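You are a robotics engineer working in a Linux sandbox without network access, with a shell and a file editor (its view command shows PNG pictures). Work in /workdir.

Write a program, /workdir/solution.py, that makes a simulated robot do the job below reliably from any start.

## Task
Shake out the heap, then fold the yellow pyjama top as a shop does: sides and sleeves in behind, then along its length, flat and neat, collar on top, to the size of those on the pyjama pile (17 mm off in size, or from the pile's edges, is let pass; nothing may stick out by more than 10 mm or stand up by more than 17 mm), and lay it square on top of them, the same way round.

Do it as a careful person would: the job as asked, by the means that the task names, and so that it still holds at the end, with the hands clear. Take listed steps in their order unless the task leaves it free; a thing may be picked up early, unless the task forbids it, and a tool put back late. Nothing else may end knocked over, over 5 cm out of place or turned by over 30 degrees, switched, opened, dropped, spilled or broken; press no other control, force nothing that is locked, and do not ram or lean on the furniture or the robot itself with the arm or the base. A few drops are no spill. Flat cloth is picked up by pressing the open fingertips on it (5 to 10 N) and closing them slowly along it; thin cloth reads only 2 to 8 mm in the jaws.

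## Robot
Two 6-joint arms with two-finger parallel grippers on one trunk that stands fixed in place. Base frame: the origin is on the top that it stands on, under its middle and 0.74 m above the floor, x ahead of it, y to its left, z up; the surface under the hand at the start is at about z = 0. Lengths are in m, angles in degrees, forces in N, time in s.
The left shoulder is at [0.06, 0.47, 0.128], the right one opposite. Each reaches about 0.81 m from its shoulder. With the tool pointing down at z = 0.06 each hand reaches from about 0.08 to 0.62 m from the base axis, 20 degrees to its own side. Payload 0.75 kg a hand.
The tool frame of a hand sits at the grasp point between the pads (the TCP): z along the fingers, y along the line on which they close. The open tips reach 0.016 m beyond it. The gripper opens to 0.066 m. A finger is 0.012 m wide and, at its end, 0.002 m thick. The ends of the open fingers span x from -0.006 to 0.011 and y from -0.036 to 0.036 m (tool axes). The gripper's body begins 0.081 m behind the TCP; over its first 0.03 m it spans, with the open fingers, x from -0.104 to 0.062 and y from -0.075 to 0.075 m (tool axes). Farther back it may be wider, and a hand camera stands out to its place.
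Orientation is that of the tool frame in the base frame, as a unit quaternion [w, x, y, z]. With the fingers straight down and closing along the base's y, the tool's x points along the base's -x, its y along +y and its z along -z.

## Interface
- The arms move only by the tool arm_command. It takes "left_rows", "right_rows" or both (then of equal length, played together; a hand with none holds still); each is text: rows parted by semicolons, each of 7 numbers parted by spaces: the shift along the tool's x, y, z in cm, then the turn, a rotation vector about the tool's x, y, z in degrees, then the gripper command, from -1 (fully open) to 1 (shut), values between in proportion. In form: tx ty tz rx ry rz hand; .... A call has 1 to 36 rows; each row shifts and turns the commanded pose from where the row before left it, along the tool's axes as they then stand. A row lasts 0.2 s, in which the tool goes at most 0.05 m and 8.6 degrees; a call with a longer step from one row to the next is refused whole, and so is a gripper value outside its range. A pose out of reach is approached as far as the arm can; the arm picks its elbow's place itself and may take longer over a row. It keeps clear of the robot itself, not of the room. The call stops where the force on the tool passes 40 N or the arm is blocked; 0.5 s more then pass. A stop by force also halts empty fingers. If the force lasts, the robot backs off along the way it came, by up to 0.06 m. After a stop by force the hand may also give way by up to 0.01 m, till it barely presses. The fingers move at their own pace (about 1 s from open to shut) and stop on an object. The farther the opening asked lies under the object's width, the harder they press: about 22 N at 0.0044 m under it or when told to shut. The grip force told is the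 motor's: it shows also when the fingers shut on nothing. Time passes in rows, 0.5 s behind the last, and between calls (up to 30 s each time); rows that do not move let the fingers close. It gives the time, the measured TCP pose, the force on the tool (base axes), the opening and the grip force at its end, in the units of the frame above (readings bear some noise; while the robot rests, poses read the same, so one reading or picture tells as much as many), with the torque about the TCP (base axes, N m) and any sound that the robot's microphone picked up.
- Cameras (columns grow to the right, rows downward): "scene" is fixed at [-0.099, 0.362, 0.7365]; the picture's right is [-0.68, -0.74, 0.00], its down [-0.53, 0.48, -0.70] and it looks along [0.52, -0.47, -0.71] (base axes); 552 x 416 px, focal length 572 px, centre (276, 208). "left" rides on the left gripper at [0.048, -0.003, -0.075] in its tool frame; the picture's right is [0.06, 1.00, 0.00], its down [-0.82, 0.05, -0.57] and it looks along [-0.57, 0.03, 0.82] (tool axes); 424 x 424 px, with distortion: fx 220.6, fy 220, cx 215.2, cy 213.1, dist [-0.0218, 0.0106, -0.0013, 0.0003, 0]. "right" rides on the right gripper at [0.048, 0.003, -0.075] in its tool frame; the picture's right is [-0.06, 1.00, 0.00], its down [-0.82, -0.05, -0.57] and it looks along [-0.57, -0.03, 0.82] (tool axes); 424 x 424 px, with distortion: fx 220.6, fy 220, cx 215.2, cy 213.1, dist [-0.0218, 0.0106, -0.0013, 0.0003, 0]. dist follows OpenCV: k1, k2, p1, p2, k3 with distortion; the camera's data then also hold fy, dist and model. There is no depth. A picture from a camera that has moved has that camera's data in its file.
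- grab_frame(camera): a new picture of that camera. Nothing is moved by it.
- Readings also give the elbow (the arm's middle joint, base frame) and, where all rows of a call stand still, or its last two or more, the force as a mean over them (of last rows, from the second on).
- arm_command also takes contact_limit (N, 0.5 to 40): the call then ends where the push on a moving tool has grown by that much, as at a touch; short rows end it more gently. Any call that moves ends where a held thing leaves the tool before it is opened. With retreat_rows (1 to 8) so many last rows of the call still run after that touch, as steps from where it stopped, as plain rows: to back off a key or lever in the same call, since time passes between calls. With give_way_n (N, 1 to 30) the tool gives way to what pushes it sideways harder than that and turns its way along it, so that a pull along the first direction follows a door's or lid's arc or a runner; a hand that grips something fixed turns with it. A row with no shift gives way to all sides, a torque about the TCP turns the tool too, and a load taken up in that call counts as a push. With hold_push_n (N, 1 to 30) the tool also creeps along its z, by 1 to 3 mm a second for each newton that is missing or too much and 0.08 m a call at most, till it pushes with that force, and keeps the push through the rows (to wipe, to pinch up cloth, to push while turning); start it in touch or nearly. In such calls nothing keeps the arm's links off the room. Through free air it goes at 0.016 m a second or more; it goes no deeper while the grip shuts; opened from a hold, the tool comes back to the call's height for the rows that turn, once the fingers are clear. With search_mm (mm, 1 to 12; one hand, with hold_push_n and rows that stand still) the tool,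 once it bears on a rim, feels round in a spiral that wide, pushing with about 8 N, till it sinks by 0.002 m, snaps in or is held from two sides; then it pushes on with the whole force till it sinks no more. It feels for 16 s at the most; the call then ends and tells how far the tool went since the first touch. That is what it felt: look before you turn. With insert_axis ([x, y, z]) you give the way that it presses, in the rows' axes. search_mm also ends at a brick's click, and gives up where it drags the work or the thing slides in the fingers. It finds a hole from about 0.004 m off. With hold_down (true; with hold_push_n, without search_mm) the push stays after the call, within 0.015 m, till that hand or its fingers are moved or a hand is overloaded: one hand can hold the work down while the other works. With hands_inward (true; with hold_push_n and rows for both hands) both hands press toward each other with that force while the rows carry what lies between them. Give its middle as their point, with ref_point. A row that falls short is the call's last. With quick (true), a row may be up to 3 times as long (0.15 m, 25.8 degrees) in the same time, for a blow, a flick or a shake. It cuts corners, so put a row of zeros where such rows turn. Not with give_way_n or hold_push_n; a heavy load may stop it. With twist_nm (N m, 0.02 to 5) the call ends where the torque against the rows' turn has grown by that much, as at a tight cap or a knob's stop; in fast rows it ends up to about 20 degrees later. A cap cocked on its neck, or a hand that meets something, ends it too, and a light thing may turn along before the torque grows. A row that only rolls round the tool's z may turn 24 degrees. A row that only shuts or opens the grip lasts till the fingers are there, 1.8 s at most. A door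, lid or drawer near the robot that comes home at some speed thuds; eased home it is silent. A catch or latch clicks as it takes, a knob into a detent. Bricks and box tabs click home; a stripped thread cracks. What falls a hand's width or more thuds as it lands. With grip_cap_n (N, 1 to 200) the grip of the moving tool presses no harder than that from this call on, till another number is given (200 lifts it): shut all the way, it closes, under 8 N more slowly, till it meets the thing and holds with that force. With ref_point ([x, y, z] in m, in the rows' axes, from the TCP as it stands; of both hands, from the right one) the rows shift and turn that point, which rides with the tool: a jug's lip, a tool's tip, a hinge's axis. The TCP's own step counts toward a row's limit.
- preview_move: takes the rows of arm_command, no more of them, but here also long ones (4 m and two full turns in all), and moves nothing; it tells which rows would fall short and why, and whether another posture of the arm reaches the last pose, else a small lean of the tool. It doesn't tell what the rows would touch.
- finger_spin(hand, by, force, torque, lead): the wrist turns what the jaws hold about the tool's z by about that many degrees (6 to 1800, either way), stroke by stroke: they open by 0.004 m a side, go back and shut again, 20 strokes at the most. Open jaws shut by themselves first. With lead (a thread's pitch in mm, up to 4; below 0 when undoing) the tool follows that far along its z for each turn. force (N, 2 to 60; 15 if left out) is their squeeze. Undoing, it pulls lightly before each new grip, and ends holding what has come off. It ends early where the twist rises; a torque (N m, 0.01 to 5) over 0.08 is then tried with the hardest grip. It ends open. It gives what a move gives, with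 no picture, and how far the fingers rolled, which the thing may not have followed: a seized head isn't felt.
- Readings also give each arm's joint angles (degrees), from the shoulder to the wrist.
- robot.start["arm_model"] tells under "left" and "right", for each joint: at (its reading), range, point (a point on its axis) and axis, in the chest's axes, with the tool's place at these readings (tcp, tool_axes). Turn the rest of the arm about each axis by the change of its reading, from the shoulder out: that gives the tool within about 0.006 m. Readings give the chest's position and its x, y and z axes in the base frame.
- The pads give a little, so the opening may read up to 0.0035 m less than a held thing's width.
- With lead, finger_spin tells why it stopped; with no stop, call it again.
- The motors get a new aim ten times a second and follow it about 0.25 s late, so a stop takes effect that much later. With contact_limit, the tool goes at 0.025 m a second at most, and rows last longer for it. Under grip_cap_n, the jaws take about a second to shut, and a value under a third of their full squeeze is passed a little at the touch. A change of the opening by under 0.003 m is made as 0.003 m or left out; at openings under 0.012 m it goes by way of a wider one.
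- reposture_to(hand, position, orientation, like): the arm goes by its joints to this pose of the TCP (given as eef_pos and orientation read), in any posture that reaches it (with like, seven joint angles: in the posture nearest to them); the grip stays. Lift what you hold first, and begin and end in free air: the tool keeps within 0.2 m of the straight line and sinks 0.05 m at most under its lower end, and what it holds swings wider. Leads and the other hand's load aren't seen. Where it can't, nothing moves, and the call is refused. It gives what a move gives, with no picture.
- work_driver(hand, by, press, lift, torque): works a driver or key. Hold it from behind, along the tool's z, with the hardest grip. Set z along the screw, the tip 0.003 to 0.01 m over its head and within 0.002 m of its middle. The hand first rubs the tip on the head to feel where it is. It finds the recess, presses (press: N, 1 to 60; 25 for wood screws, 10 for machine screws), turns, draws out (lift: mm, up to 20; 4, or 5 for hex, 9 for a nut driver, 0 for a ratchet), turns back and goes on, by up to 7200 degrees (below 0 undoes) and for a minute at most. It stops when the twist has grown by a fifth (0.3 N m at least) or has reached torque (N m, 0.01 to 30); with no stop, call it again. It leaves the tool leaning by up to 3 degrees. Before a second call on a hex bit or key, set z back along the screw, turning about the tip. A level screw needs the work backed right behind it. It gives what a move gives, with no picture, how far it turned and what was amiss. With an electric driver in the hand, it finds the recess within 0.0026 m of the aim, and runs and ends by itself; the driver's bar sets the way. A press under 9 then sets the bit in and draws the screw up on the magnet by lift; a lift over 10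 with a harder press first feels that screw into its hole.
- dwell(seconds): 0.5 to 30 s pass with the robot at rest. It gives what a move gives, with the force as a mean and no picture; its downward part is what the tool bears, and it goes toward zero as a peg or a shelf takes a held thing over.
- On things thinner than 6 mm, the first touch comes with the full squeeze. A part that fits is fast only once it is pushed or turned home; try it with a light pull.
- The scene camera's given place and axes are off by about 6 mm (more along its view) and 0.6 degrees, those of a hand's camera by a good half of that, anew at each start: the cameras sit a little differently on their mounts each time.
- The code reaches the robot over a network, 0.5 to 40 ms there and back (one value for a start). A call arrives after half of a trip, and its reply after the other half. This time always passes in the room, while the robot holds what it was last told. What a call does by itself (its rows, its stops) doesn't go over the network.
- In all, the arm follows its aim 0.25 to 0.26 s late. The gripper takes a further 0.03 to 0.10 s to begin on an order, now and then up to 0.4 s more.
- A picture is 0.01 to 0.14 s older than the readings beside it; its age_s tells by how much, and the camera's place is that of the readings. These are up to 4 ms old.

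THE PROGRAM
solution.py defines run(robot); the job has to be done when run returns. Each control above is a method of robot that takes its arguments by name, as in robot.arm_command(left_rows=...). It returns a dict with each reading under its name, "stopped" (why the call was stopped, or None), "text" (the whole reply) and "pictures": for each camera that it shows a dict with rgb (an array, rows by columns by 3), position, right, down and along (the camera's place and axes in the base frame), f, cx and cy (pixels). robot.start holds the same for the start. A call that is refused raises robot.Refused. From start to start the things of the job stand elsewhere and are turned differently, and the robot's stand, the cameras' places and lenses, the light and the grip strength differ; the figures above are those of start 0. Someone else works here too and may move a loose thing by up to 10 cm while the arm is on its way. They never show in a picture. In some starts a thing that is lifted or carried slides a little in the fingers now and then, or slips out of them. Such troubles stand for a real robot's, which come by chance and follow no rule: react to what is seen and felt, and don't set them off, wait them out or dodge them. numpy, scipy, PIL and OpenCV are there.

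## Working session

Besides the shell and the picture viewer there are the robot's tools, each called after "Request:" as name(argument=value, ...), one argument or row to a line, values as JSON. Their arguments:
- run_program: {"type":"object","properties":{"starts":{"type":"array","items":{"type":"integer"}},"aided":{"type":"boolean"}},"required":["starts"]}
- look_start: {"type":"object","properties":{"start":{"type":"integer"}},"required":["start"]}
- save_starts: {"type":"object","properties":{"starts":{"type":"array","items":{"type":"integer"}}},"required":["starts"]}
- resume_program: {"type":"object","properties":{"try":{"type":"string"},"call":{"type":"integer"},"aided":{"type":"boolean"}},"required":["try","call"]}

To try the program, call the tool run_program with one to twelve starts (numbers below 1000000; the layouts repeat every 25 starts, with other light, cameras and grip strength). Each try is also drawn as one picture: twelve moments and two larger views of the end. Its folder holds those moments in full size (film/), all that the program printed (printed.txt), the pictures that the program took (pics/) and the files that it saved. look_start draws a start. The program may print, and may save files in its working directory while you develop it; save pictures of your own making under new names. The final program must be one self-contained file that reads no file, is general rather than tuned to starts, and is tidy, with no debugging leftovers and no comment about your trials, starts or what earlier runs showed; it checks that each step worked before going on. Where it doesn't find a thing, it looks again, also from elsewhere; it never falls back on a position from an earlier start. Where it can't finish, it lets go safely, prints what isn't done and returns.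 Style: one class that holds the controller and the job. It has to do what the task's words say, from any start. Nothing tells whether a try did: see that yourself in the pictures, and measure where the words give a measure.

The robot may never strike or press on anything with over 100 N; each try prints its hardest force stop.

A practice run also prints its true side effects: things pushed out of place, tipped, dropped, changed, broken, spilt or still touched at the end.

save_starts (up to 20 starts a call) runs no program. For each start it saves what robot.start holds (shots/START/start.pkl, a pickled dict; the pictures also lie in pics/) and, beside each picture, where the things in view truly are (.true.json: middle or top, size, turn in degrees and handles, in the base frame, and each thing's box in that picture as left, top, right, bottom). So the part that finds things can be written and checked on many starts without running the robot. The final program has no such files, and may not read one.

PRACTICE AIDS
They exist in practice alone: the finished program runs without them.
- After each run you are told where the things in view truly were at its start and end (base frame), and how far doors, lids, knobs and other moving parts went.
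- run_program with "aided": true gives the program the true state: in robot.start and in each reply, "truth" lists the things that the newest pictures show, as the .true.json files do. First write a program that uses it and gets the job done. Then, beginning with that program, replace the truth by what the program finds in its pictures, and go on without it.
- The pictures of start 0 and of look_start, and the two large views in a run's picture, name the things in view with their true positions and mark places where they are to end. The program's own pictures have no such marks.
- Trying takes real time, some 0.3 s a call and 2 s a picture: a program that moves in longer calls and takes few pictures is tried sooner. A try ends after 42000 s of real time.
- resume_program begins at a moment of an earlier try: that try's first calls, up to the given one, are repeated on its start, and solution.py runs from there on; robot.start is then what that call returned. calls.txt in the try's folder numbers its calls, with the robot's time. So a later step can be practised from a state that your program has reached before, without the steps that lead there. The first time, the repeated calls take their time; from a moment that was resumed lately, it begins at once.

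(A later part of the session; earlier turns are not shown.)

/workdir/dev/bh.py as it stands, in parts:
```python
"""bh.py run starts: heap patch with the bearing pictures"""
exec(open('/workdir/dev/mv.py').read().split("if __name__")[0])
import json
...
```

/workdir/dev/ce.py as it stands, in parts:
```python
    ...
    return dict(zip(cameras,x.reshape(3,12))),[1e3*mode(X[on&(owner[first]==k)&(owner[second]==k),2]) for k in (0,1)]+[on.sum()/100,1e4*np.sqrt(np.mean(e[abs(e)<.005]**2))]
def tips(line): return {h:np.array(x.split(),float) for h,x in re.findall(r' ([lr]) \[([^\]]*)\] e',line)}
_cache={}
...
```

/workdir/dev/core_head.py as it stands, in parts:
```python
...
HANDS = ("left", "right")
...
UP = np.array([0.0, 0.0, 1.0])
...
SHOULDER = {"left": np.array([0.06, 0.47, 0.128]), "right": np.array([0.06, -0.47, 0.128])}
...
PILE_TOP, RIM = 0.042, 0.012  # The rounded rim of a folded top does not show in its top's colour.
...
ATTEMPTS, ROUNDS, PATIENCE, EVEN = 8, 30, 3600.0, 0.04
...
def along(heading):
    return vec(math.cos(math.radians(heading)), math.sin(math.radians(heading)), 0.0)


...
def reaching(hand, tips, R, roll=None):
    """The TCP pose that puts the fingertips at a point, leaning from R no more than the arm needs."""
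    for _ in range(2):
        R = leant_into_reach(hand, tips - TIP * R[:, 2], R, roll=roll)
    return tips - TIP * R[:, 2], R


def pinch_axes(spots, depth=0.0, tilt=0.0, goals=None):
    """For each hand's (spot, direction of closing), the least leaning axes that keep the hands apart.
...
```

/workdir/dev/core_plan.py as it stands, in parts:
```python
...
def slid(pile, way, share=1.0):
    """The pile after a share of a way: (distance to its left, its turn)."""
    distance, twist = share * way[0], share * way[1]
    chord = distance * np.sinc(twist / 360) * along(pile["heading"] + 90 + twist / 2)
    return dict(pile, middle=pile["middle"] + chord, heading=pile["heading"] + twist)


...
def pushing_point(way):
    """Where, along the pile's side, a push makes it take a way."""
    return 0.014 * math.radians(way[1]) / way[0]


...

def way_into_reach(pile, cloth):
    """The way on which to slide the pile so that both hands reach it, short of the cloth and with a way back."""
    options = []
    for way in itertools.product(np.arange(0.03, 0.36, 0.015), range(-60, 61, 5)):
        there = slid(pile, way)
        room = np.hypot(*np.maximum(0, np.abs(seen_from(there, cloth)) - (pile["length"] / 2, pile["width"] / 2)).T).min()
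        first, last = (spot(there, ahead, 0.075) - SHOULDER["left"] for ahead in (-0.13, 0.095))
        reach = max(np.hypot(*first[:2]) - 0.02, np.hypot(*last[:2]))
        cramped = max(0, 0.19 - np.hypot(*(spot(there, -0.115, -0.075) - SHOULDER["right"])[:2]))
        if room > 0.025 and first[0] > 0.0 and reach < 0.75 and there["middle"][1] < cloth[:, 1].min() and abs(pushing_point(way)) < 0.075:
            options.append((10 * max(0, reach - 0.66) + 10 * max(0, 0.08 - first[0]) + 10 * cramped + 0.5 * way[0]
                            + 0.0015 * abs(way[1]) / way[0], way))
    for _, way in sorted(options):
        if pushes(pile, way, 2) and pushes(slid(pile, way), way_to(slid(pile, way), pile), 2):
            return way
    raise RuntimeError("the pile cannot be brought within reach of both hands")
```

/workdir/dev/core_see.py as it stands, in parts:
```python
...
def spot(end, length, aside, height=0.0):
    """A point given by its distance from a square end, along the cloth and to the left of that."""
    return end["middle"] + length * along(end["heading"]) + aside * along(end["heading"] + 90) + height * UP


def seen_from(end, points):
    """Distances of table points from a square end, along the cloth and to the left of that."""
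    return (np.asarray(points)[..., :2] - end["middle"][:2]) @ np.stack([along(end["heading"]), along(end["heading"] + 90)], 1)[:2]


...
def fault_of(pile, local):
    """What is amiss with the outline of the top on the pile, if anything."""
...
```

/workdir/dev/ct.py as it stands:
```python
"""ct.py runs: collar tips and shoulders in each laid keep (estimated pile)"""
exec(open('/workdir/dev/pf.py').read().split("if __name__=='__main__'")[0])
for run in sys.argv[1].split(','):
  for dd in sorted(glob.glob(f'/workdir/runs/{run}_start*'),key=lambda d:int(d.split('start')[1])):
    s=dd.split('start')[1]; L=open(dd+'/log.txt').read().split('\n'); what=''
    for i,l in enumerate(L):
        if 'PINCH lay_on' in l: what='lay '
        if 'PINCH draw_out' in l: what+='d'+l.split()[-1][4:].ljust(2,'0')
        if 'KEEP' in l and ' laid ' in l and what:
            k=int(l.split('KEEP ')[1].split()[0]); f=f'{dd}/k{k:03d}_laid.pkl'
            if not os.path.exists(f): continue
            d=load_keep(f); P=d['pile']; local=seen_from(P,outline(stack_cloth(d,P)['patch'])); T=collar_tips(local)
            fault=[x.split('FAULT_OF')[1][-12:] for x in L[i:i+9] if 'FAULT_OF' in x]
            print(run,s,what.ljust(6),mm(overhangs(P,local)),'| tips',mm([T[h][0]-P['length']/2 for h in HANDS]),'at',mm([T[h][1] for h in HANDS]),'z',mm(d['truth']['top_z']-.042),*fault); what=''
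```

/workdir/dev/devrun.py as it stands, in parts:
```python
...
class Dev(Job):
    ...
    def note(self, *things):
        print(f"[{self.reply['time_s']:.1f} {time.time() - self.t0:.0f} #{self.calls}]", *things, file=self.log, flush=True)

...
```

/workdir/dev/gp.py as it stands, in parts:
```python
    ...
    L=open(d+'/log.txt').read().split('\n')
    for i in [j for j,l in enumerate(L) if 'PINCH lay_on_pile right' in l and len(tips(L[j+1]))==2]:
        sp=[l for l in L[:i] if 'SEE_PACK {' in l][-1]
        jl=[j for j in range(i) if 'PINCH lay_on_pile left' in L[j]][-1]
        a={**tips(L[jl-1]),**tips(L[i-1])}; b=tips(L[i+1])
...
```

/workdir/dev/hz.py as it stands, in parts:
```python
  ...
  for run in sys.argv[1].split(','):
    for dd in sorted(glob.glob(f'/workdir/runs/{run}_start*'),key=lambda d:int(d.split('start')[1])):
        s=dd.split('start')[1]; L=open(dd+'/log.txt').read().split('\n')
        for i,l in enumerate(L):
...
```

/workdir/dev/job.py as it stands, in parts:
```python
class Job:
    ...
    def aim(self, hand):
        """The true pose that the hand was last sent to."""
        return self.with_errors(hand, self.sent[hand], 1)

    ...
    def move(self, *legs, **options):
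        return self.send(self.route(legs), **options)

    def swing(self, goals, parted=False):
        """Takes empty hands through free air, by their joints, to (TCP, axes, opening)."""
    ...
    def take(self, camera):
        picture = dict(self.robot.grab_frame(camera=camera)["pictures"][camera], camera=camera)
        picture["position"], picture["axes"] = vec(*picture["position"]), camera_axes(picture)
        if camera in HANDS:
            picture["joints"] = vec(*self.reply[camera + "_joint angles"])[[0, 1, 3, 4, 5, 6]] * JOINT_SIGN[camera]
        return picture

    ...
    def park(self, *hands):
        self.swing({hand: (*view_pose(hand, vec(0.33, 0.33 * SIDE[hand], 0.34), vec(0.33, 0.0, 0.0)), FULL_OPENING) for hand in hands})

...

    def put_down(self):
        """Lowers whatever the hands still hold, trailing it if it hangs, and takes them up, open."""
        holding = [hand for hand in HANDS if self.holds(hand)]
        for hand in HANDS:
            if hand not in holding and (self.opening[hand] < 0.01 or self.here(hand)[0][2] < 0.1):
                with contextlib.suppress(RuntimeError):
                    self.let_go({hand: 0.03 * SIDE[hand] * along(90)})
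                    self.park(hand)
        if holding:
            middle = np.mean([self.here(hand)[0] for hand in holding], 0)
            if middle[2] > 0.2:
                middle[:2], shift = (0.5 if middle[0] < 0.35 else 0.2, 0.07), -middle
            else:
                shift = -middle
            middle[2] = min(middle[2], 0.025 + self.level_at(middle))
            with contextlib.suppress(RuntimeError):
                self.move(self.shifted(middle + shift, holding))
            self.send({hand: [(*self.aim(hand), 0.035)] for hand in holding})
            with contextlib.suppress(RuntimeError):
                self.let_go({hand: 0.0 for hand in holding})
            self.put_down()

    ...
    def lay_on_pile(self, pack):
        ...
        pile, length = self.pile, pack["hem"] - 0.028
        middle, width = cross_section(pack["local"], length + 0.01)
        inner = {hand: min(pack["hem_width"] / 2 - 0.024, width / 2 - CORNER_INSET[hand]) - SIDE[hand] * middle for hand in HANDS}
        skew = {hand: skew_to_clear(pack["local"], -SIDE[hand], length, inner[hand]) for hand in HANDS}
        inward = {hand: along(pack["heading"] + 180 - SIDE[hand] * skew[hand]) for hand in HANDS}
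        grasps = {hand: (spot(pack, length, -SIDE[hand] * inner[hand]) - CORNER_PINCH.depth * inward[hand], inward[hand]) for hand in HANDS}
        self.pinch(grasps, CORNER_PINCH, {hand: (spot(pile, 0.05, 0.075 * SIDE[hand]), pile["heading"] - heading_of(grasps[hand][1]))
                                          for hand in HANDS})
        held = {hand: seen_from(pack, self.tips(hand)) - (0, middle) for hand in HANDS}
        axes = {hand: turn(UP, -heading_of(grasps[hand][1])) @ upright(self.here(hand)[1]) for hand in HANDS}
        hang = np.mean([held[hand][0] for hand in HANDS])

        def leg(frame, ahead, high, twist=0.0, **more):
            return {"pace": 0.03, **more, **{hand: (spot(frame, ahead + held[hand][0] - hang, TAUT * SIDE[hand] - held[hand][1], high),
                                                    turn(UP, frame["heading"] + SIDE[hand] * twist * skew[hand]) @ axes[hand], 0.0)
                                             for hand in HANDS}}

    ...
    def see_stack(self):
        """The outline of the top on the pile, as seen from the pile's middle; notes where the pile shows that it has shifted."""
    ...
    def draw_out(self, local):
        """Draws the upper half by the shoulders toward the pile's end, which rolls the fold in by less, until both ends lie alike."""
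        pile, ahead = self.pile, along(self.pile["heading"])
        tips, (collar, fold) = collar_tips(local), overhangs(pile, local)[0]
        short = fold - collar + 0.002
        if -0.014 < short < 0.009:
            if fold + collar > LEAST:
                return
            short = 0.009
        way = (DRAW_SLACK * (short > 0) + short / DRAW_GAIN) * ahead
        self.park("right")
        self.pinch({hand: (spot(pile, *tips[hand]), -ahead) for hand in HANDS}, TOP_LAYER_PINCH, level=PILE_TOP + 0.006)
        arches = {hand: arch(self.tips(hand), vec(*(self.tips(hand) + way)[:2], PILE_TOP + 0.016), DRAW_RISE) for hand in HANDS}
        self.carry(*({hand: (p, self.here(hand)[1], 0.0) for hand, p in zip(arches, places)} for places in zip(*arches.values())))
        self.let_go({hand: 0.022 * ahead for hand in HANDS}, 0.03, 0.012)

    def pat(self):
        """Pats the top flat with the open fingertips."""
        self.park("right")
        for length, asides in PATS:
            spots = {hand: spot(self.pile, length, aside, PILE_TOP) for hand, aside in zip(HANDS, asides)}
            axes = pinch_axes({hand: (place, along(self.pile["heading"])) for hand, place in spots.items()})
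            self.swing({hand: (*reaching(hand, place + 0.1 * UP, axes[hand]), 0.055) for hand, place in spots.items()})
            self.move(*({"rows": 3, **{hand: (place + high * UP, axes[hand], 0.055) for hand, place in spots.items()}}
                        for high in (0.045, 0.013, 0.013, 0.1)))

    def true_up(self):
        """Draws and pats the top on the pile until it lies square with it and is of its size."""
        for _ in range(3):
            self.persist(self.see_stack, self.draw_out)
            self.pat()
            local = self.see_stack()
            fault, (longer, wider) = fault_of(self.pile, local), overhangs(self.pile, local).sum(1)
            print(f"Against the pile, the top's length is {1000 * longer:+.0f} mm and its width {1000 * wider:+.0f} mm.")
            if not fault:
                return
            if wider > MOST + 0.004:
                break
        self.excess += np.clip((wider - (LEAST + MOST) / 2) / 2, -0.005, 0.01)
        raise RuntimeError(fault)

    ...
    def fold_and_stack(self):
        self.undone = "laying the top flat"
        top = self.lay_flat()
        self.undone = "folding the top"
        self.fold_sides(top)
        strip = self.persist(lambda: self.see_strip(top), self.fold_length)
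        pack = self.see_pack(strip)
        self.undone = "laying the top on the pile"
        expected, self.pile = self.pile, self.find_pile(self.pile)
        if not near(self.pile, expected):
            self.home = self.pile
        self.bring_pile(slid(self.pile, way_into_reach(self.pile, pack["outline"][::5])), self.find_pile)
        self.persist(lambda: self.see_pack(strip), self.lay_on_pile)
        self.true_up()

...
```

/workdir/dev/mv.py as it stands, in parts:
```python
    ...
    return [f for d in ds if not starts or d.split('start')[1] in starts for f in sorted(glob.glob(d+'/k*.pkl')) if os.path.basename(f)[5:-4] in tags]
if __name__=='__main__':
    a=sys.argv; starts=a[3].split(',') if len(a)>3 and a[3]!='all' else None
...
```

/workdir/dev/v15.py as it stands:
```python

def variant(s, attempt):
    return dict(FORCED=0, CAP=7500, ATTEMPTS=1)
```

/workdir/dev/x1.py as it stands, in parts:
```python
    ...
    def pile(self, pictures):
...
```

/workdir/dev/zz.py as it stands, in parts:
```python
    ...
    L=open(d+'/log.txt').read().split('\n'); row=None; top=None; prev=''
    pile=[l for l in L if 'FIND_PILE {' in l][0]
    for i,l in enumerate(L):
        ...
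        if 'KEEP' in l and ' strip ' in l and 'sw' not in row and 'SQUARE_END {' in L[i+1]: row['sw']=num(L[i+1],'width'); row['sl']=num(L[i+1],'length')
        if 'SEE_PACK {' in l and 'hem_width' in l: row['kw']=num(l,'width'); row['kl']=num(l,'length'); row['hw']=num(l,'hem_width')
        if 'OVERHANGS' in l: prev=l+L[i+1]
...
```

```bash
cd /workdir/dev; cat > pr.py <<'E'
"""pr.py runs: pile room at the right corner grip, and pile motion"""
import sys,glob,re,numpy as np
array=np.array
for run in sys.argv[1].split(','):
  for dd in sorted(glob.glob(f'/workdir/runs/{run}_start*'),key=lambda d:int(d.split('start')[1])):
    L=open(dd+'/log.txt').read().split('\n')
    for i,l in enumerate(L):
        if 'PINCH lay_on_pile right' not in l: continue
        piles=lambda xs:[eval(x.split('PILES ')[1]) for x in xs if 'KEEP' in x and 'PILES' in x]
        try:
            a=piles([x for x in L[:i] if ' pile ' in x])[-1]; b=piles([x for x in L[i:] if ' laid ' in x])[:2]
        except IndexError: continue
        if not b or not a: continue
        P=eval([x for x in L[:i] if 'FIND_PILE' in x][-1].split('FIND_PILE ')[1]); K=eval([x for x in L[:i] if 'SEE_PACK' in x][-1].split('SEE_PACK ')[1])
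        m=re.search(r' r \[([^\]]*)\] e\[([^\]]*)\] F\[([^\]]*)\]',L[i-2]); t=np.array(m[1].split(),float); F=np.array(m[3].split(','),float)
        h=np.radians(P['heading']); loc=(t-P['middle'])[:2]@np.array([[np.cos(h),-np.sin(h)],[np.sin(h),np.cos(h)]])
        dist=np.hypot(*np.maximum(0,abs(loc)-(.1145,.0945)))
        print(run,dd.split('start')[1],'dist %3d'%(1000*dist),'loc',(1000*loc).round(),'pile',P['middle'][:2].round(2),round(P['heading']),'packy %.3f'%K['middle'][1],'Fz',F[2],'z %.3f'%t[2],'turn',[x[True][1]-a[True][1] for x in b],'shift',[round(1000*np.linalg.norm(np.subtract(x[True][0],a[True][0]))) for x in b])
E
python3 pr.py 030,031,032,033 | sort -k4 -n | head -40; sed -n 1,80p fake2.py
```

```text
033 209 dist  44 loc [-97. 139.] pile [ 0.29 -0.16] 0 packy 0.051 Fz 9.7 z 0.023 turn [-16.0, -16.0] shift [11, 11]
032 189 dist  50 loc [-48. 145.] pile [ 0.25 -0.19] 1 packy 0.038 Fz 5.6 z 0.020 turn [0.0, 0.0] shift [0, 0]
032 176 dist  53 loc [-75. 148.] pile [ 0.28 -0.18] 1 packy 0.052 Fz 7.5 z 0.016 turn [0.0, 0.0] shift [0, 1]
031 142 dist  54 loc [-44. 149.] pile [ 0.3  -0.19] 7 packy 0.036 Fz 1.7 z 0.017 turn [0.0] shift [0]
030 167 dist  55 loc [-64. 150.] pile [ 0.3  -0.18] 4 packy 0.050 Fz 2.1 z 0.016 turn [0.0, 0.0] shift [0, 0]
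031 134 dist  55 loc [-98. 150.] pile [ 0.29 -0.17] 0 packy 0.047 Fz 17.8 z 0.020 turn [0.0, 0.0] shift [0, 0]
030 155 dist  60 loc [-101.  155.] pile [ 0.33 -0.17] 10 packy 0.047 Fz 1.6 z 0.017 turn [0.0, 0.0] shift [0, 1]
030 174 dist  65 loc [-109.  160.] pile [ 0.35 -0.16] 17 packy 0.047 Fz 1.9 z 0.018 turn [0.0, 0.0] shift [0, 1]
030 150 dist  68 loc [-121.  163.] pile [ 0.35 -0.18] 14 packy 0.039 Fz 14.3 z 0.019 turn [0.0, 0.0] shift [0, 0]
032 181 dist  73 loc [-78. 168.] pile [ 0.34 -0.18] 17 packy 0.045 Fz 1.5 z 0.016 turn [0.0, 0.0] shift [0, 0]
032 175 dist  76 loc [-141.  167.] pile [ 0.36 -0.15] 9 packy 0.063 Fz 12.4 z 0.020 turn [0.0, 0.0] shift [0, 1]
033 215 dist  77 loc [-134.  170.] pile [ 0.38 -0.16] 19 packy 0.050 Fz 2.1 z 0.016 turn [0.0, 0.0] shift [2, 2]
030 165 dist  78 loc [-136.  170.] pile [ 0.38 -0.15] 18 packy 0.069 Fz 7.3 z 0.016 turn [0.0, 0.0] shift [0, 0]
031 155 dist  78 loc [-73. 173.] pile [ 0.31 -0.19] 13 packy 0.048 Fz 1.8 z 0.017 turn [0.0, 0.0] shift [0, 0]
032 185 dist  83 loc [-97. 178.] pile [ 0.34 -0.19] 18 packy 0.038 Fz 4.7 z 0.015 turn [0.0, 0.0] shift [0, 1]
031 155 dist  84 loc [-97. 179.] pile [ 0.33 -0.17] 9 packy 0.056 Fz 1.4 z 0.016 turn [0.0, 0.0] shift [1, 0]
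032 175 dist  87 loc [-102.  182.] pile [ 0.36 -0.18] 17 packy 0.044 Fz 12.4 z 0.019 turn [0.0, 0.0] shift [0, 0]
032 191 dist  88 loc [-129.  181.] pile [ 0.38 -0.16] 16 packy 0.043 Fz 1.8 z 0.017 turn [0.0, 0.0] shift [0, 0]
030 158 dist  89 loc [-154.  175.] pile [ 0.39 -0.14] 18 packy 0.061 Fz 1.5 z 0.016 turn [-1.0, -1.0] shift [5, 4]
033 211 dist  91 loc [-133.  184.] pile [ 0.4  -0.14] 20 packy 0.059 Fz 0.6 z 0.015 turn [0.0, 0.0] shift [0, 0]
032 199 dist  93 loc [-104.  188.] pile [ 0.36 -0.18] 21 packy 0.035 Fz 1.8 z 0.016 turn [0.0, 0.0] shift [1, 0]
030 171 dist  94 loc [-44. 189.] pile [ 0.36 -0.2 ] 29 packy 0.043 Fz 11.3 z 0.017 turn [0.0, -5.0] shift [0, 13]
032 176 dist  94 loc [-47. 189.] pile [ 0.28 -0.19] 8 packy 0.058 Fz 13.8 z 0.017 turn [0.0, 0.0] shift [0, 1]
031 165 dist  95 loc [-165.  175.] pile [ 0.39 -0.15] 13 packy 0.069 Fz 1.5 z 0.016 turn [-1.0, -1.0] shift [3, 3]
033 205 dist  95 loc [-69. 190.] pile [ 0.31 -0.19] 14 packy 0.050 Fz 2.3 z 0.016 turn [0.0, 0.0] shift [0, 1]
032 187 dist  96 loc [-110.  191.] pile [ 0.35 -0.18] 16 packy 0.045 Fz 8.4 z 0.017 turn [0.0, 0.0] shift [0, 0]
030 155 dist  98 loc [-72. 193.] pile [ 0.31 -0.19] 14 packy 0.050 Fz 7.5 z 0.017 turn [0.0, 0.0] shift [0, 1]
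030 174 dist  98 loc [-66. 193.] pile [ 0.33 -0.19] 21 packy 0.046 Fz 2.6 z 0.017 turn [0.0, -5.0] shift [0, 28]
030 171 dist 101 loc [-35. 196.] pile [ 0.34 -0.21] 24 packy 0.036 Fz 11.1 z 0.018 turn [0.0, 0.0] shift [0, 0]
031 158 dist 103 loc [-152.  191.] pile [ 0.4  -0.14] 23 packy 0.051 Fz 2.2 z 0.015 turn [0.0, 0.0] shift [0, 1]
030 171 dist 104 loc [  5. 199.] pile [ 0.33 -0.19] 31 packy 0.055 Fz 11.5 z 0.018 turn [0.0, 0.0] shift [0, 0]
032 199 dist 104 loc [-74. 199.] pile [ 0.33 -0.19] 22 packy 0.053 Fz 1.9 z 0.015 turn [-4.0, -1.0] shift [10, 26]
030 161 dist 105 loc [-109.  200.] pile [ 0.4  -0.17] 26 packy 0.050 Fz 1.9 z 0.016 turn [0.0] shift [0]
032 182 dist 105 loc [ 13. 200.] pile [ 0.28 -0.21] 28 packy 0.052 Fz 23.4 z 0.023 turn [0.0, 0.0] shift [0, 0]
033 202 dist 105 loc [-29. 200.] pile [ 0.31 -0.22] 23 packy 0.041 Fz 2.0 z 0.015 turn [0.0, 0.0] shift [0, 0]
032 194 dist 106 loc [-151.  195.] pile [ 0.42 -0.14] 25 packy 0.056 Fz 1.3 z 0.018 turn [0.0, 0.0] shift [0, 1]
031 152 dist 107 loc [-44. 202.] pile [ 0.32 -0.2 ] 20 packy 0.054 Fz 1.6 z 0.015 turn [0.0] shift [0]
031 161 dist 107 loc [-102.  202.] pile [ 0.39 -0.19] 29 packy 0.021 Fz 1.3 z 0.016 turn [0.0, 0.0] shift [0, 1]
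033 208 dist 107 loc [-113.  202.] pile [ 0.38 -0.16] 23 packy 0.050 Fz 2.0 z 0.016 turn [0.0, 0.0] shift [0, 0]
033 218 dist 107 loc [-119.  202.] pile [ 0.4  -0.16] 30 packy 0.044 Fz 1.4 z 0.016 turn [0.0, 0.0] shift [0, 1]
"""kinematic stand-in with a flat painted world"""
import random, pickle, sys, os, glob, json, numpy as np, cv2
from scipy.spatial.transform import Rotation as Rot
src = open('/workdir/solution.py').read(); ns = {}; exec(src, ns); globals().update({k: v for k, v in ns.items() if not k.startswith('__')})
def shirt(kind, hem, heading):
    e = {"middle": vec(*hem, 0), "heading": heading}
    h = {"flat": [(0, .162), (.25, .162), (.245, .22), (.33, .236), (.375, .155), (.43, .058), (.41, 0)],
         "flop": [(0, .162), (.2, .162), (.26, .24), (.28, .22), (.28, 0)], "strip": [(0, .095), (.41, .095), (.43, .058), (.41, 0)],
         "laid": [(0, .095), (.21, .095), (.229, .058), (.21, 0)], "pack": [(.19, .095), (.41, .095), (.43, .058), (.41, 0)]}[kind]
    P = np.array([spot(e, *q, {"laid": 0.056, "pack": 0.014, "strip": 0.009}.get(kind, 0)) for q in h + [(a, -b) for a, b in h[::-1]]])
    return P, [spot(e, .015, .15), spot(e, .015, -.15), spot(e, .32, -.25), spot(e, .32, .25)]
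class Fake:
    class Refused(Exception): pass
    def __init__(s, n):
        s.start = pickle.load(open(f'/workdir/shots/{n}/start.pkl', 'rb')); s.cur = dict(s.start); s.t = 0; s.n = n
        s.P = {h: (np.array(s.start[h + '_eef_pos']), Rot.from_quat(np.roll(s.start[h + '_orientation'], -1))) for h in HANDS}
        s.mount = {}
        for h in HANDS:
            p, R = s.P[h]; pic = s.start['pictures'][h]; s.mount[h] = (R.inv().apply(pic['position'] - p), R.inv().as_matrix() @ camera_axes(pic))
        for f in glob.glob(f'/workdir/shots/{n}/pics/*.true.json'):
            for t in json.load(open(f))['things']:
                if 'folded' in t['name'] and t['centre'][2] > 0.025: s.pile = t
        s.B = n % 25 in (2, 5, 8, 9, 11, 12, 20, 21, 23); s.releases = 0; s.closed = False; s.low = 9; s.gap = 9
    def arm_command(s, quick=False, **kw):
        for h in HANDS:
            if h + '_rows' not in kw: continue
            p, R = s.P[h]; rows = [np.array(r.split(), float) for r in kw[h + '_rows'].split(';')]; k = 3 if quick else 1
            assert len(rows) <= 36
            for r in rows:
                assert np.linalg.norm(r[:3]) <= 5.0 * k and np.linalg.norm(r[3:6]) <= 8.6 * k and abs(r[6]) <= 1, r
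                p = p + R.apply(r[:3] / 100); R = R * Rot.from_rotvec(r[3:6], degrees=True)
                if s.t > 3 and not feasible(h, p, R.as_matrix(), -0.5): print('infeasible', s.t, h, p.round(3), inverse_kinematics(h, p, R.as_matrix()))
            if 'hold_push_n' in kw: p = p + 0.008 * R.apply(kw.get('insert_axis', [0, 0, 1]))
            s.P[h] = (p, R); s.cur[h + '_eef_pos'] = list(p); s.cur[h + '_orientation'] = list(np.roll(R.as_quat(), 1)); s.cur[h + '_finger_gap'] = max(0.004, 0.033 * (1 - r[6]))
            if 'hold_push_n' in kw: s.P[h] = (p + 0.005 * R.apply(kw.get('insert_axis', [0, 0, 1])), R)
            q = inverse_kinematics(h, p, R.as_matrix()) * JOINT_SIGN[h]; s.cur[h + '_joint angles'] = list(np.insert(q, 2, 0))
        closed = any(s.cur[h + '_finger_gap'] < 0.005 for h in HANDS); s.releases += s.closed and not closed; s.closed = closed
        s.t += 0.5 + 0.2 * len(rows); s.cur['time_s'] = s.t; s.cur['stopped'] = None
        if closed and 'hold_push_n' not in kw and random.random() < s.chance:
            s.cur['stopped'] = 'left the tool'; s.cur[random.choice([h for h in HANDS if s.cur[h + '_finger_gap'] < 0.005]) + '_finger_gap'] = 0.0
        return dict(s.cur)
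    def dwell(s, seconds):
        s.t += seconds; return dict(s.cur)
    def reposture_to(s, hand, position, orientation, like=None):
        s.P[hand] = (np.array(position), Rot.from_quat(np.roll(orientation, -1))); s.t += 1
        return dict(s.cur)
    state = 'heap'; chance = float(os.environ.get('SLIP', 0))
    def world(s):
        k = s.state; hem, hd = (0.548, 0.05), 178
        if k == 'heap': return np.array([(.2, .07, 0), (.224, .156, 0), (.33, .14, 0), (.39, .02, 0), (.344, -.056, 0), (.25, -.03, 0)]) + float(os.environ.get('SHIFT', 0)) * along(137.5 * s.n), None, None
        if k == 'bunch': return np.array([(.2, .12, 0), (.3, .2, 0), (.55, .28, 0), (.6, .15, 0), (.5, .08, 0), (.3, .07, 0)]), None, None
        if k == 'lay1': return (*shirt('flop', (0.49, 0.03), 176), vec(0.25, 0.04, 0) if s.B else None)
        if k == 'opened': return (*shirt('flop', (0.54, 0.09), 176), vec(0.3, 0.09, 0) if s.B else None)
        if k == 'across': return (*shirt('flop', (0.34, -0.03), 92), None)
        if k == 'near': return (*shirt('flat', (0.165, 0.05), 2), vec(0.42, 0.04, 0))
        if k == 'laid':
            e = {"middle": vec(*s.pile['centre'][:2], 0), "heading": s.pile['yaw'] + 90}
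            return (*shirt('laid', spot(e, -0.1145, 0)[:2], e['heading']), spot(e, -0.04, 0, 0.056))
        return (*shirt(k, hem, hd), None)
    def grab_frame(s, camera):
        pic = dict(s.start['pictures'][camera])
        if camera in HANDS:
            p, R = s.P[camera]; pic['position'] = p + R.apply(s.mount[camera][0]); pic['right'], pic['down'], pic['along'] = (R.as_matrix() @ s.mount[camera][1]).T
        pic['place'], pic['view'] = np.array(pic['position']), camera_axes(pic)
        im = np.zeros_like(pic['rgb']); im[:] = (165, 120, 78)
        def fill(P, c):
            P = np.vstack([np.linspace(a, b, 20) for a, b in zip(P, np.roll(P, -1, 0))]); cv2.fillPoly(im, [np.round(project(pic, P)[0] * 8).astype('i4')], c, cv2.LINE_AA, 3)
        disc = lambda c: np.array([c + 0.03 * along(a) for a in range(0, 360, 20)])
        e = {"middle": vec(*s.pile['centre'][:2], 0.04), "heading": s.pile['yaw'] + 90}
        fill(np.array([spot(e, *q) for q in ((-.11, .09), (.095, .09), (.11, .055), (.095, 0), (.11, -.055), (.095, -.09), (-.11, -.09))]), (60, 130, 120)); fill(disc(spot(e, -0.04, 0)), (220, 220, 215))
        P, own, moon = s.world(); fill(P, (175, 138, 58))
        if moon is not None: fill(disc(moon), (220, 220, 215))
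        pic['rgb'] = im; s.t += 0.05
        return dict(s.cur, pictures={camera: pic}, truth=[dict(name='yellow', neck=[0,0,1], top_z=0, own_corners=0)])
def hook(r):
    J = ns['Job']
    def after(name, f):
        def g(self, *a):
            out = getattr(J, name)(self, *a); f(self, *a); return out
        setattr(ns['Dev'], name, g)
```

```bash
cd /workdir/dev; python3 hz.py 033; python3 ph.py 033 all -1 4; python3 ct.py 033 | cut -c1-100
```

```text
033 202 22 true  40 pct  15  21  25  39  55 valid 0.79 0.2s  None
033 204 24 true  37 pct  21  24  27  33  39 valid 0.85 0.2s  None
033 205 22 true  36 pct  18  22  25  30  56 valid 0.89 0.2s not straight
033 205 24 true  36 pct  18  21  24  28  57 valid 0.89 0.2s not straight
033 205 26 true  35 pct  16  21  24  30  61 valid 0.89 0.2s not straight
033 208 22 true  33 pct  21  24  27  30  32 valid 0.97 0.2s  None
033 209 22 true  36 pct  13  22  27  46  61 valid 0.65 0.2s  on the pile
033 209 24 true  36 pct  16  22  27  52  61 valid 0.64 0.2s  on the pile
033 209 26 true  36 pct  15  22  27  49  61 valid 0.65 0.2s  on the pile
033 211 23 true  37 pct  22  27  30  34  45 valid 0.97 0.2s lie straight
033 211 25 true  33 pct  21  25  30  31  40 valid 0.97 0.2s  None
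033 213 24 true  34 pct  16  21  24  33  49 valid 0.71 0.2s  None
033 215 24 true  41 pct  19  22  25  31  49 valid 0.98 0.2s  None
033 218 22 true  39 pct  18  21  24  28  36 valid 0.68 0.2s  None
033 221 22 true  34 pct  24  27  30  34  40 valid 0.95 0.2s  None
033 222 23 true  35 pct  13  16  22  49  63 valid 0.74 0.2s  None
202 -1 true peak 0.04 pctl 20/50/80/99 [0.015 0.021 0.024 0.051] valid 0.78
204 -1 true peak 0.037 pctl 20/50/80/99 [0.019 0.024 0.026 0.039] valid 0.87
205 -1 true peak 0.035 pctl 20/50/80/99 [0.016 0.021 0.024 0.044] valid 0.88
208 -1 true peak 0.033 pctl 20/50/80/99 [0.021 0.024 0.027 0.032] valid 0.97
209 -1 true peak 0.036 pctl 20/50/80/99 [0.019 0.024 0.027 0.052] valid 0.64
211 -1 true peak 0.033 pctl 20/50/80/99 [0.021 0.026 0.03  0.033] valid 0.97
213 -1 true peak 0.034 pctl 20/50/80/99 [0.018 0.021 0.024 0.036] valid 0.71
215 -1 true peak 0.041 pctl 20/50/80/99 [0.019 0.022 0.026 0.036] valid 0.97
218 -1 true peak 0.039 pctl 20/50/80/99 [0.018 0.021 0.024 0.039] valid 0.69
221 -1 true peak 0.034 pctl 20/50/80/99 [0.024 0.027 0.03  0.04 ] valid 0.95
222 -1 true peak 0.035 pctl 20/50/80/99 [0.012 0.016 0.021 0.051] valid 0.74
033 202 lay    -40  18   1  -4 | tips -51 -57 at  60 -40 z  49
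033 202 d32d38  -7  10   2  -5 | tips -11 -16 at  51 -50 z  40  None
033 204 lay    -26  12  10  -6 | tips -29 -34 at  55 -36 z  45
033 204 d76d70   3  -2  11  -7 | tips -12 -11 at  78 -53 z  37  None
033 205 lay    -23   9  -4  16 | tips -27 -26 at  43 -52 z  40
033 205 d65d53  -7  -3  -3  13 | tips -16 -19 at  63 -52 z  36 not straight
033 208 lay    -33  13  -1  11 | tips -45 -42 at  44 -55 z  45
033 208 d73d62   2  -7   1   9 | tips  -9 -14 at  55 -49 z  33  None
033 209 lay    -41  20  -3  -3 | tips -53 -51 at  48 -58 z  40
033 209 d77d63  -3   3  38 -27 | tips -13  -3 at  76 -18 z  36  on the pile
033 211 lay    -17   8   3  -2 | tips -48 -28 at  73 -36 z  45
033 211 d76d67   5   3   7  -5 | tips -30  -8 at  63 -35 z  37 lie straight
033 213 lay    -33  13  -4   2 | tips -45 -38 at  46 -51 z  51
033 213 d78d65   8  -8   2  -3 | tips  -5   6 at  49 -45 z  34  None
033 215 lay    -30  13  -5   8 | tips -55 -45 at  58 -53 z  54
033 215 d88d88  -1   0  -2   8 | tips  -9 -15 at  45 -53 z  41  None
033 218 lay    -21  12   6   0 | tips -40 -31 at  65 -40 z  43
033 218 d82d66  -5   0  15 -10 | tips -13  -5 at  57 -38 z  39  None
033 221 lay    -37  14  -1   2 | tips -55 -45 at  66 -42 z  69
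033 221 d71d17   3   0   6  -7 | tips  -5 -17 at  53 -45 z  34  None
033 222 lay    -47  21   8   0 | tips -59 -48 at  62 -39 z  40
033 222 d79d59  -6   5   7  -7 | tips -10 -16 at  52 -43 z  35  None
```

View /workdir/pics/v.png

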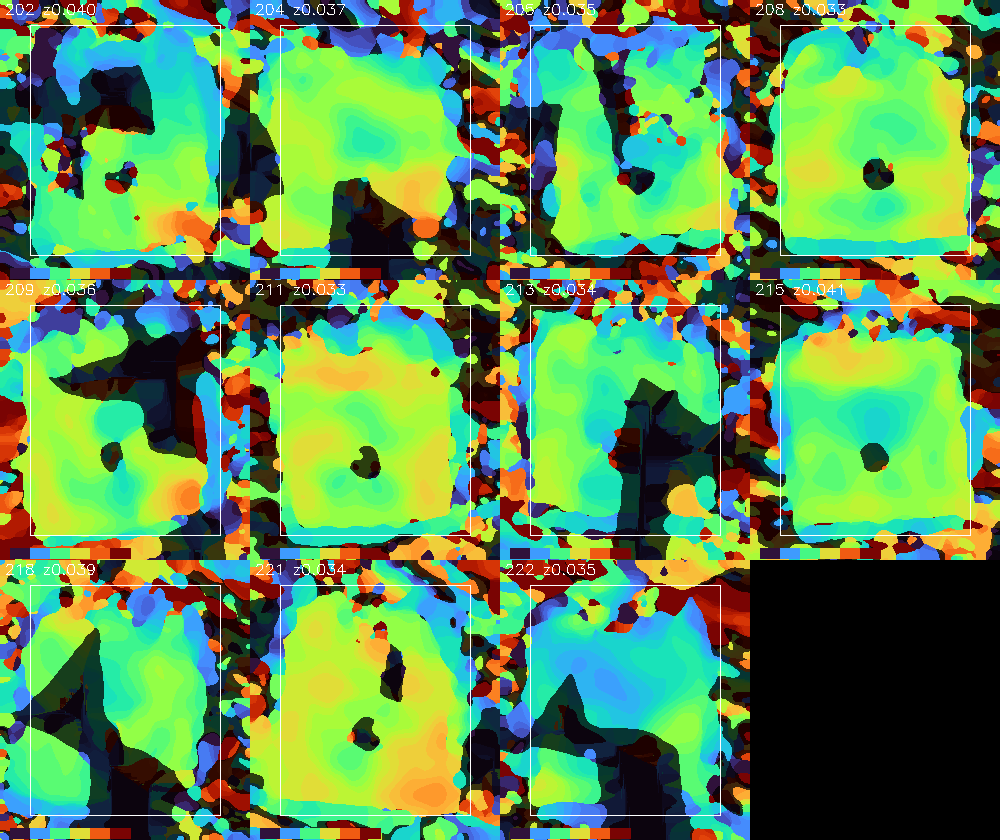

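```bash
cd /workdir/dev; grep -h "^PATS" old/core_head_*.py; grep -n "for length, as" -A1 old/job_02[789].py | cut -c1-200; python3 - <<'E'
s=open('core_plan.py').read()
a=s[s.index('def way_into_reach'):s.index('    for _, way in sorted(options)')]
b='''def room_between(pile, points):
    return np.hypot(*np.maximum(0, np.abs(seen_from(pile, points)) - (pile["length"] / 2, pile["width"] / 2)).T).min()


def way_into_reach(pile, pack):
    """The way on which to slide the pile so that both hands reach it, with room to pinch the folded top and with a way back."""
    options, cloth, corner = [], pack["outline"][::5], spot(pack, pack["hem"], pack["width"] / 2)
    for way in itertools.product(np.arange(0.03, 0.36, 0.015), range(-60, 61, 5)):
        there = slid(pile, way)
        first, last = (spot(there, ahead, 0.075) - SHOULDER["left"] for ahead in (-0.13, 0.095))
        reach = max(np.hypot(*first[:2]) - 0.02, np.hypot(*last[:2]))
        cramped = (max(0, 0.19 - np.hypot(*(spot(there, -0.115, -0.075) - SHOULDER["right"])[:2])) + max(0, 0.08 - first[0])
                   + 3 * max(0, 0.048 - room_between(there, corner)))
        clear = room_between(there, cloth) > 0.025 and there["middle"][1] < cloth[:, 1].min()
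        if clear and first[0] > 0.0 and reach < 0.75 and abs(pushing_point(way)) < 0.075:
            options.append((10 * max(0, reach - 0.66) + 10 * cramped + 0.5 * way[0] + 0.0015 * abs(way[1]) / way[0], way))
'''
open('core_plan.py','w').write(s.replace(a,b))
j=open('job.py').read()
a='way_into_reach(self.pile, pack["outline"][::5])'; assert a in j
open('job.py','w').write(j.replace(a,'way_into_reach(self.pile, pack)'))
E
cat > /tmp/wr.py <<'E'
exec(open('/workdir/dev/mv.py').read().split("if __name__")[0])
exec(open('/workdir/dev/old/core_plan_033.py').read()); old=way_into_reach
exec(open('/workdir/dev/core_plan.py').read())
array=np.array
for run in ('030','031','032','033'):
  for dd in sorted(glob.glob(f'/workdir/runs/{run}_start*')):
    L=open(dd+'/log.txt').read().split('\n')
    for i,l in enumerate(L):
        if 'WAY_INTO_REACH' not in l: continue
        P=eval([x for x in L[:i] if 'FIND_PILE' in x][-1].split('FIND_PILE ')[1]); K=eval([x for x in L[:i] if 'SEE_PACK' in x][-1].split('SEE_PACK ')[1])
        K['outline']=np.repeat([spot(K,a,s*(K['width']/2+0.004))[:2] for a in np.arange(0,0.22,0.01) for s in (1,-1)],5,0)
        out=[]
        for w in (old(P,K['outline'][::5]),way_into_reach(P,K)):
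            t=slid(P,w); first,last=(spot(t, ahead, 0.075) - SHOULDER["left"] for ahead in (-0.13, 0.095))
            out.append('(%.3f %3d) room %.3f reach %.3f first %.3f'%(*w,room_between(t,spot(K,K['hem'],K['width']/2)),max(np.hypot(*first[:2]) - 0.02, np.hypot(*last[:2])),first[0]))
        if out[0]!=out[1]: print(run,dd.split('start')[1],*out,sep=' | ')
E
python3 /tmp/wr.py
```

```text
PATS = ((0.035, (0.058, -0.058)), (-0.03, (0.07, -0.024)), (-0.03, (0.024, -0.07)))
PATS = ((0.035, (0.058, -0.058)), (-0.03, (0.07, -0.024)), (-0.03, (0.024, -0.07)))
PATS = ((0.035, (0.058, -0.058)), (-0.03, (0.07, -0.024)), (-0.03, (0.024, -0.07)))
PATS = ((0.035, (0.058, -0.058)), (-0.03, (0.07, -0.024)), (-0.03, (0.024, -0.07)))
PATS = ((0.035, (0.058, -0.058)), (-0.03, (0.07, -0.024)), (-0.03, (0.024, -0.07)))
old/job_029.py:677:        for length, asides in PATS:
old/job_029.py-678-            spots = {hand: spot(self.pile, length, aside, PILE_TOP) for hand, aside in zip(HANDS, asides)}
030 | 167 | (0.180  15) room 0.039 reach 0.661 first 0.109 | (0.165  20) room 0.059 reach 0.659 first 0.094
031 | 134 | (0.195   0) room 0.033 reach 0.653 first 0.105 | (0.180   5) room 0.057 reach 0.651 first 0.090
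032 | 176 | (0.255 -15) room 0.036 reach 0.653 first 0.088 | (0.240 -10) room 0.058 reach 0.653 first 0.073
032 | 189 | (0.210 -20) room 0.041 reach 0.655 first 0.056 | (0.195 -20) room 0.055 reach 0.669 first 0.059
033 | 209 | (0.180   0) room 0.043 reach 0.663 first 0.102 | (0.180   5) room 0.051 reach 0.649 first 0.088
```

```bash
cd /workdir/dev; cat > la.py <<'E'
"""la.py runs: lateral offsets"""
import sys,glob,re,numpy as np
array=np.array
def loc(p,c,h): h=np.radians(h); return (np.asarray(p)[:2]-np.asarray(c)[:2])@np.array([[np.cos(h),-np.sin(h)],[np.sin(h),np.cos(h)]])
def tips(line): return {h:np.array(x.split(),float) for h,x in re.findall(r' ([lr]) \[([^\]]*)\]',line)}
def keep(l):
    a,b=l.split(' PILES '); return eval(a[a.index('{'):]),eval(b)
R=[]
for run in sys.argv[1].split(','):
  for dd in sorted(glob.glob(f'/workdir/runs/{run}_start*'),key=lambda d:int(d.split('start')[1])):
    L=open(dd+'/log.txt').read().split('\n')
    for i,l in enumerate(L):
        if 'PINCH lay_on_pile right' not in l: continue
        g=[j for j in range(i,min(i+8,len(L))) if 'g_lay_o' in L[j]]
        laid=[x for x in L[i:i+90] if 'KEEP' in x and ' laid ' in x][:2]
        if len(g)<3 or len(laid)<2: continue
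        P=eval([x for x in L[:i] if 'FIND_PILE' in x][-1].split('FIND_PILE ')[1]); K=eval([x for x in L[:i] if 'SEE_PACK' in x][-1].split('SEE_PACK ')[1])
        t0=keep([x for x in L[:i] if 'KEEP' in x and ' pack ' in x][-1])[0]
        jl=[j for j in range(i) if 'PINCH lay_on_pile left' in L[j]][-1]; a={**tips(L[jl-1]),**tips(L[i-1])}
        grip=loc(t0['centre'],(a['l']+a['r'])/2,K['heading']+180)[1]
        u=lambda p:loc(p,P['middle'],P['heading'])[1]
        mid=lambda j:u(np.mean(list(tips(L[j-1]).values()),0))
        T=[keep(x) for x in laid]
        row=[P['heading']/1000,grip,mid(g[1]),u(keep(L[g[1]])[0]['centre']),mid(g[2]),u(keep(L[g[2]])[0]['centre']),u(T[0][0]['centre']),u(T[1][0]['centre']),u(T[0][1][True][0]),u(T[1][1][True][0])]
        R.append(row); print(run,dd.split('start')[1],' '.join('%s %3d'%(n,round(1000*x)) for n,x in zip('head grip over hang last lie laid drawn pile pile2'.split(),row)))
R=np.array(R)*1000; print(np.median(R,0).round(1),R.std(0).round(1)); print(np.corrcoef(np.c_[R,R[:,7]-R[:,9]].T)[-1].round(2))
E
python3 la.py 031,032,033
```

```text
031 134 head   0 grip   6 over   2 hang  26 last   0 lie  27 laid  31 drawn  39 pile   6 pile2   6
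031 138 head  33 grip  -8 over   0 hang -19 last   1 lie -17 laid -17 drawn -18 pile  -7 pile2  -7
031 146 head  32 grip  -2 over   2 hang  -9 last   2 lie   0 laid   2 drawn   0 pile  -2 pile2  -2
031 147 head  26 grip  -2 over   3 hang  -3 last   1 lie  -4 laid   1 drawn   6 pile   1 pile2   1
031 152 head  23 grip  -5 over   2 hang  -4 last   1 lie  -2 laid  -1 drawn   2 pile   0 pile2  -1
031 155 head  13 grip  -1 over  -2 hang  -8 last   0 lie  -2 laid   0 drawn   4 pile   2 pile2   2
031 155 head   9 grip   0 over  -1 hang  -7 last   2 lie  -4 laid  -4 drawn  -3 pile   3 pile2   3
031 158 head  23 grip  -2 over   1 hang -12 last   0 lie  -8 laid  -4 drawn   2 pile   2 pile2   2
031 158 head  23 grip  -2 over  -1 hang -11 last  -1 lie  -9 laid  -9 drawn  -6 pile  -1 pile2  -1
031 161 head  29 grip   2 over  -1 hang  -9 last   0 lie   2 laid   7 drawn   8 pile  -2 pile2  -3
031 165 head  13 grip  -5 over   1 hang -15 last  -1 lie -12 laid  -9 drawn  -5 pile  -2 pile2  -2
031 171 head  29 grip  -1 over   3 hang -11 last   3 lie  -5 laid  -3 drawn   0 pile  -3 pile2  -3
031 173 head  30 grip   1 over   1 hang -10 last   0 lie  -9 laid  -3 drawn  -1 pile   7 pile2   6
032 175 head   9 grip  -2 over   2 hang  -3 last   0 lie  -2 laid   1 drawn   5 pile   0 pile2   0
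032 175 head  17 grip  -3 over   3 hang  -3 last   1 lie  -5 laid  -4 drawn  -5 pile   1 pile2   1
032 176 head   1 grip  -2 over   1 hang   3 last   1 lie   7 laid  14 drawn  19 pile   3 pile2   3
032 176 head   8 grip  -1 over   2 hang -13 last   1 lie -10 laid  -9 drawn -10 pile   2 pile2   1
032 178 head  23 grip  -3 over   2 hang  -6 last   4 lie  -2 laid   3 drawn   1 pile   4 pile2   4
032 181 head  17 grip  -6 over   1 hang  -5 last   0 lie  -1 laid  -1 drawn   2 pile  -4 pile2  -4
032 182 head  22 grip  -6 over   1 hang -17 last  -1 lie -12 laid -10 drawn -10 pile  -5 pile2  -5
032 182 head  28 grip  -5 over   2 hang -42 last   1 lie -39 laid -27 drawn -20 pile  -6 pile2  -6
032 185 head  18 grip  -1 over   2 hang   0 last   1 lie   3 laid   4 drawn   9 pile  -2 pile2  -3
032 187 head  16 grip  -2 over   3 hang -10 last   3 lie  -6 laid   8 drawn   9 pile  -2 pile2  -2
032 189 head   1 grip   2 over   0 hang  -1 last  -1 lie   5 laid   6 drawn   8 pile   3 pile2   3
032 191 head  16 grip   2 over   1 hang  -9 last   0 lie  -6 laid  -6 drawn   1 pile   0 pile2   0
032 194 head  25 grip   2 over   3 hang   0 last   0 lie  -1 laid   2 drawn  12 pile   5 pile2   6
032 195 head  33 grip  -3 over   2 hang  -3 last   3 lie  -2 laid  -1 drawn   3 pile   2 pile2   1
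032 199 head  21 grip   1 over   2 hang  -6 last   0 lie  -2 laid  -1 drawn   0 pile   0 pile2  -1
033 202 head  23 grip  -1 over  -1 hang  -6 last  -1 lie   1 laid   4 drawn   5 pile   1 pile2   1
033 204 head  32 grip  -8 over   4 hang  -1 last   6 lie   2 laid   5 drawn   7 pile  -6 pile2  -5
033 205 head  14 grip  -1 over   1 hang -11 last   0 lie -11 laid  -9 drawn  -7 pile   1 pile2   1
033 208 head  23 grip  -1 over   2 hang -14 last   1 lie -12 laid -10 drawn  -3 pile  -2 pile2  -2
033 209 head   0 grip   4 over   1 hang   2 last  -1 lie   4 laid   6 drawn  19 pile  -1 pile2  -1
033 211 head  20 grip -11 over   6 hang  -6 last   7 lie  -4 laid   4 drawn   7 pile   0 pile2   0
033 213 head  34 grip  -1 over   0 hang -13 last  -1 lie  -8 laid  -7 drawn   0 pile  -3 pile2  -3
033 215 head  19 grip  -5 over  -3 hang -13 last  -3 lie -11 laid  -9 drawn  -7 pile  -2 pile2  -2
033 218 head  30 grip   2 over  -1 hang  -1 last  -1 lie   2 laid   4 drawn  13 pile  -1 pile2  -2
033 221 head  31 grip   0 over   1 hang  -9 last   1 lie  -4 laid  -3 drawn   2 pile  -3 pile2  -4
033 222 head  22 grip   1 over  -1 hang  -9 last  -2 lie  -7 laid  -5 drawn  -1 pile  -3 pile2  -3
[21.9 -1.4  1.3 -7.6  0.5 -3.7 -1.2  1.8 -0.5 -1. ] [ 9.6  3.4  1.8  9.3  2.   9.2  9.  10.2  3.2  3.2]
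[-0.31  0.41  0.19  0.8   0.01  0.84  0.89  0.95  0.16  0.16  1.  ]
```

```bash
cd /workdir/dev; python3 - <<'E'
h=open('core_head.py').read()
a="PATS = ((0.035, (0.058, -0.058)), (-0.03, (0.07, -0.024)), (-0.03, (0.024, -0.07)))\n"
b='''# Where to pat, from the pile's middle: how far toward the collar, and how far aside with either hand.
PATS = ((0.035, 0.058, -0.058), (-0.03, 0.07, -0.024), (-0.03, 0.024, -0.07), (-0.057, 0.064, -0.064), (0.053, 0.044, -0.044))
'''
assert a in h; open('core_head.py','w').write(h.replace(a,b))
j=open('job.py').read()
a=j[j.index('    def pat(self):'):j.index('    def true_up(self):')]
b='''    def pat(self, length, *asides):
        """Pats the top flat with the open fingertips of both hands."""
        spots = {hand: spot(self.pile, length, aside, PILE_TOP) for hand, aside in zip(HANDS, asides)}
        axes = pinch_axes({hand: (place, along(self.pile["heading"])) for hand, place in spots.items()})
        self.swing({hand: (*reaching(hand, place + 0.1 * UP, axes[hand]), 0.055) for hand, place in spots.items()})
        self.move(*({"rows": 3, **{hand: (place + high * UP, axes[hand], 0.055) for hand, place in spots.items()}}
                    for high in (0.045, 0.013, 0.013, 0.1)))

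'''
j=j.replace(a,b)
a='''            self.pat()
'''
b='''            self.park("right")
            for places in PATS:
                self.pat(*places)
'''
assert a in j; j=j.replace(a,b)
a="seen_from(pack, self.tips(hand)) - (0, middle) for"; assert a in j
j=j.replace(a,"seen_from(pack, self.tips(hand)) - (0, middle - 0.002) for")
open('job.py','w').write(j)
d=open('devrun.py').read()
d=d.replace('''    def put_down(self):''','''    def pat(self, *a):
        super().pat(*a)
        if AIDED:
            self.take("scene"); self.take("right")
            self.note("PATTED", a, self.last_truth["top_z"], [round(math.degrees(math.acos(min(1, -self.aim(h)[1][2, 2])))) for h in HANDS], self.piles)
            if a == PATS[2] and "fk_" not in os.getcwd() and not getattr(self, "extra", 0):
                self.note("BEFORE", fault_of(self.pile, self.see_stack())); self.park("right")

    def true_up(self):
        super().true_up()
        if AIDED and MORE:
            self.extra = 1; self.park("right")
            for places in MORE: self.pat(*places)
            self.note("AFTER", fault_of(self.pile, self.see_stack()))

    def put_down(self):''')
open('devrun.py','w').write(d)
open('v16.py','w').write('''

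def variant(s, attempt):
    return dict(FORCED=0, CAP=6000, ATTEMPTS=1, MORE=((0.02, 0.02, -0.07), (0.02, 0.07, -0.02), (-0.05, 0.045, -0.045), (0.04, 0.075, -0.075))) if s and "fk_" not in os.getcwd() else dict(FORCED=0, CAP=1e9, MORE=())
''')
E
./mk devrun.py v16.py; (./fk 2>&1 | tail -20); grep -h PATTED /tmp/fk_*/log.txt 2>/dev/null | sed 's/.*PATTED//; s/{.*//' | sort | uniq -c | sort -k2 | awk '{print}' | head -70
```

```text
26:
      5  (-0.03, 0.024, -0.07) 0 [30, 25] 
      4  (-0.03, 0.024, -0.07) 0 [32, 25] 
      2  (-0.03, 0.024, -0.07) 0 [34, 25] 
      1  (-0.03, 0.024, -0.07) 0 [36, 25] 
      1  (-0.03, 0.024, -0.07) 0 [37, 20] 
      1  (-0.03, 0.024, -0.07) 0 [39, 20] 
     11  (-0.03, 0.024, -0.07) 0 [45, 5] 
      8  (-0.03, 0.07, -0.024) 0 [20, 40] 
      2  (-0.03, 0.07, -0.024) 0 [22, 40] 
     12  (-0.03, 0.07, -0.024) 0 [30, 25] 
      3  (-0.03, 0.07, -0.024) 0 [45, 5] 
      5  (-0.057, 0.064, -0.064) 0 [20, 25] 
      2  (-0.057, 0.064, -0.064) 0 [22, 25] 
      1  (-0.057, 0.064, -0.064) 0 [24, 25] 
     14  (-0.057, 0.064, -0.064) 0 [30, 10] 
      2  (-0.057, 0.064, -0.064) 0 [32, 10] 
      1  (-0.057, 0.064, -0.064) 0 [40, 0] 
      1  (0.035, 0.058, -0.058) 0 [20, 30] 
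      1  (0.035, 0.058, -0.058) 0 [24, 30] 
      2  (0.035, 0.058, -0.058) 0 [27, 25] 
      1  (0.035, 0.058, -0.058) 0 [29, 25] 
     20  (0.035, 0.058, -0.058) 0 [40, 0] 
      1  (0.053, 0.044, -0.044) 0 [25, 35] 
      1  (0.053, 0.044, -0.044) 0 [29, 35] 
      4  (0.053, 0.044, -0.044) 0 [32, 30] 
      1  (0.053, 0.044, -0.044) 0 [34, 30] 
      1  (0.053, 0.044, -0.044) 0 [37, 25] 
     15  (0.053, 0.044, -0.044) 0 [40, 15] 
      1  (0.053, 0.044, -0.044) 0 [43, 18] 
      1  (0.053, 0.044, -0.044) 0 [43, 19] 
```

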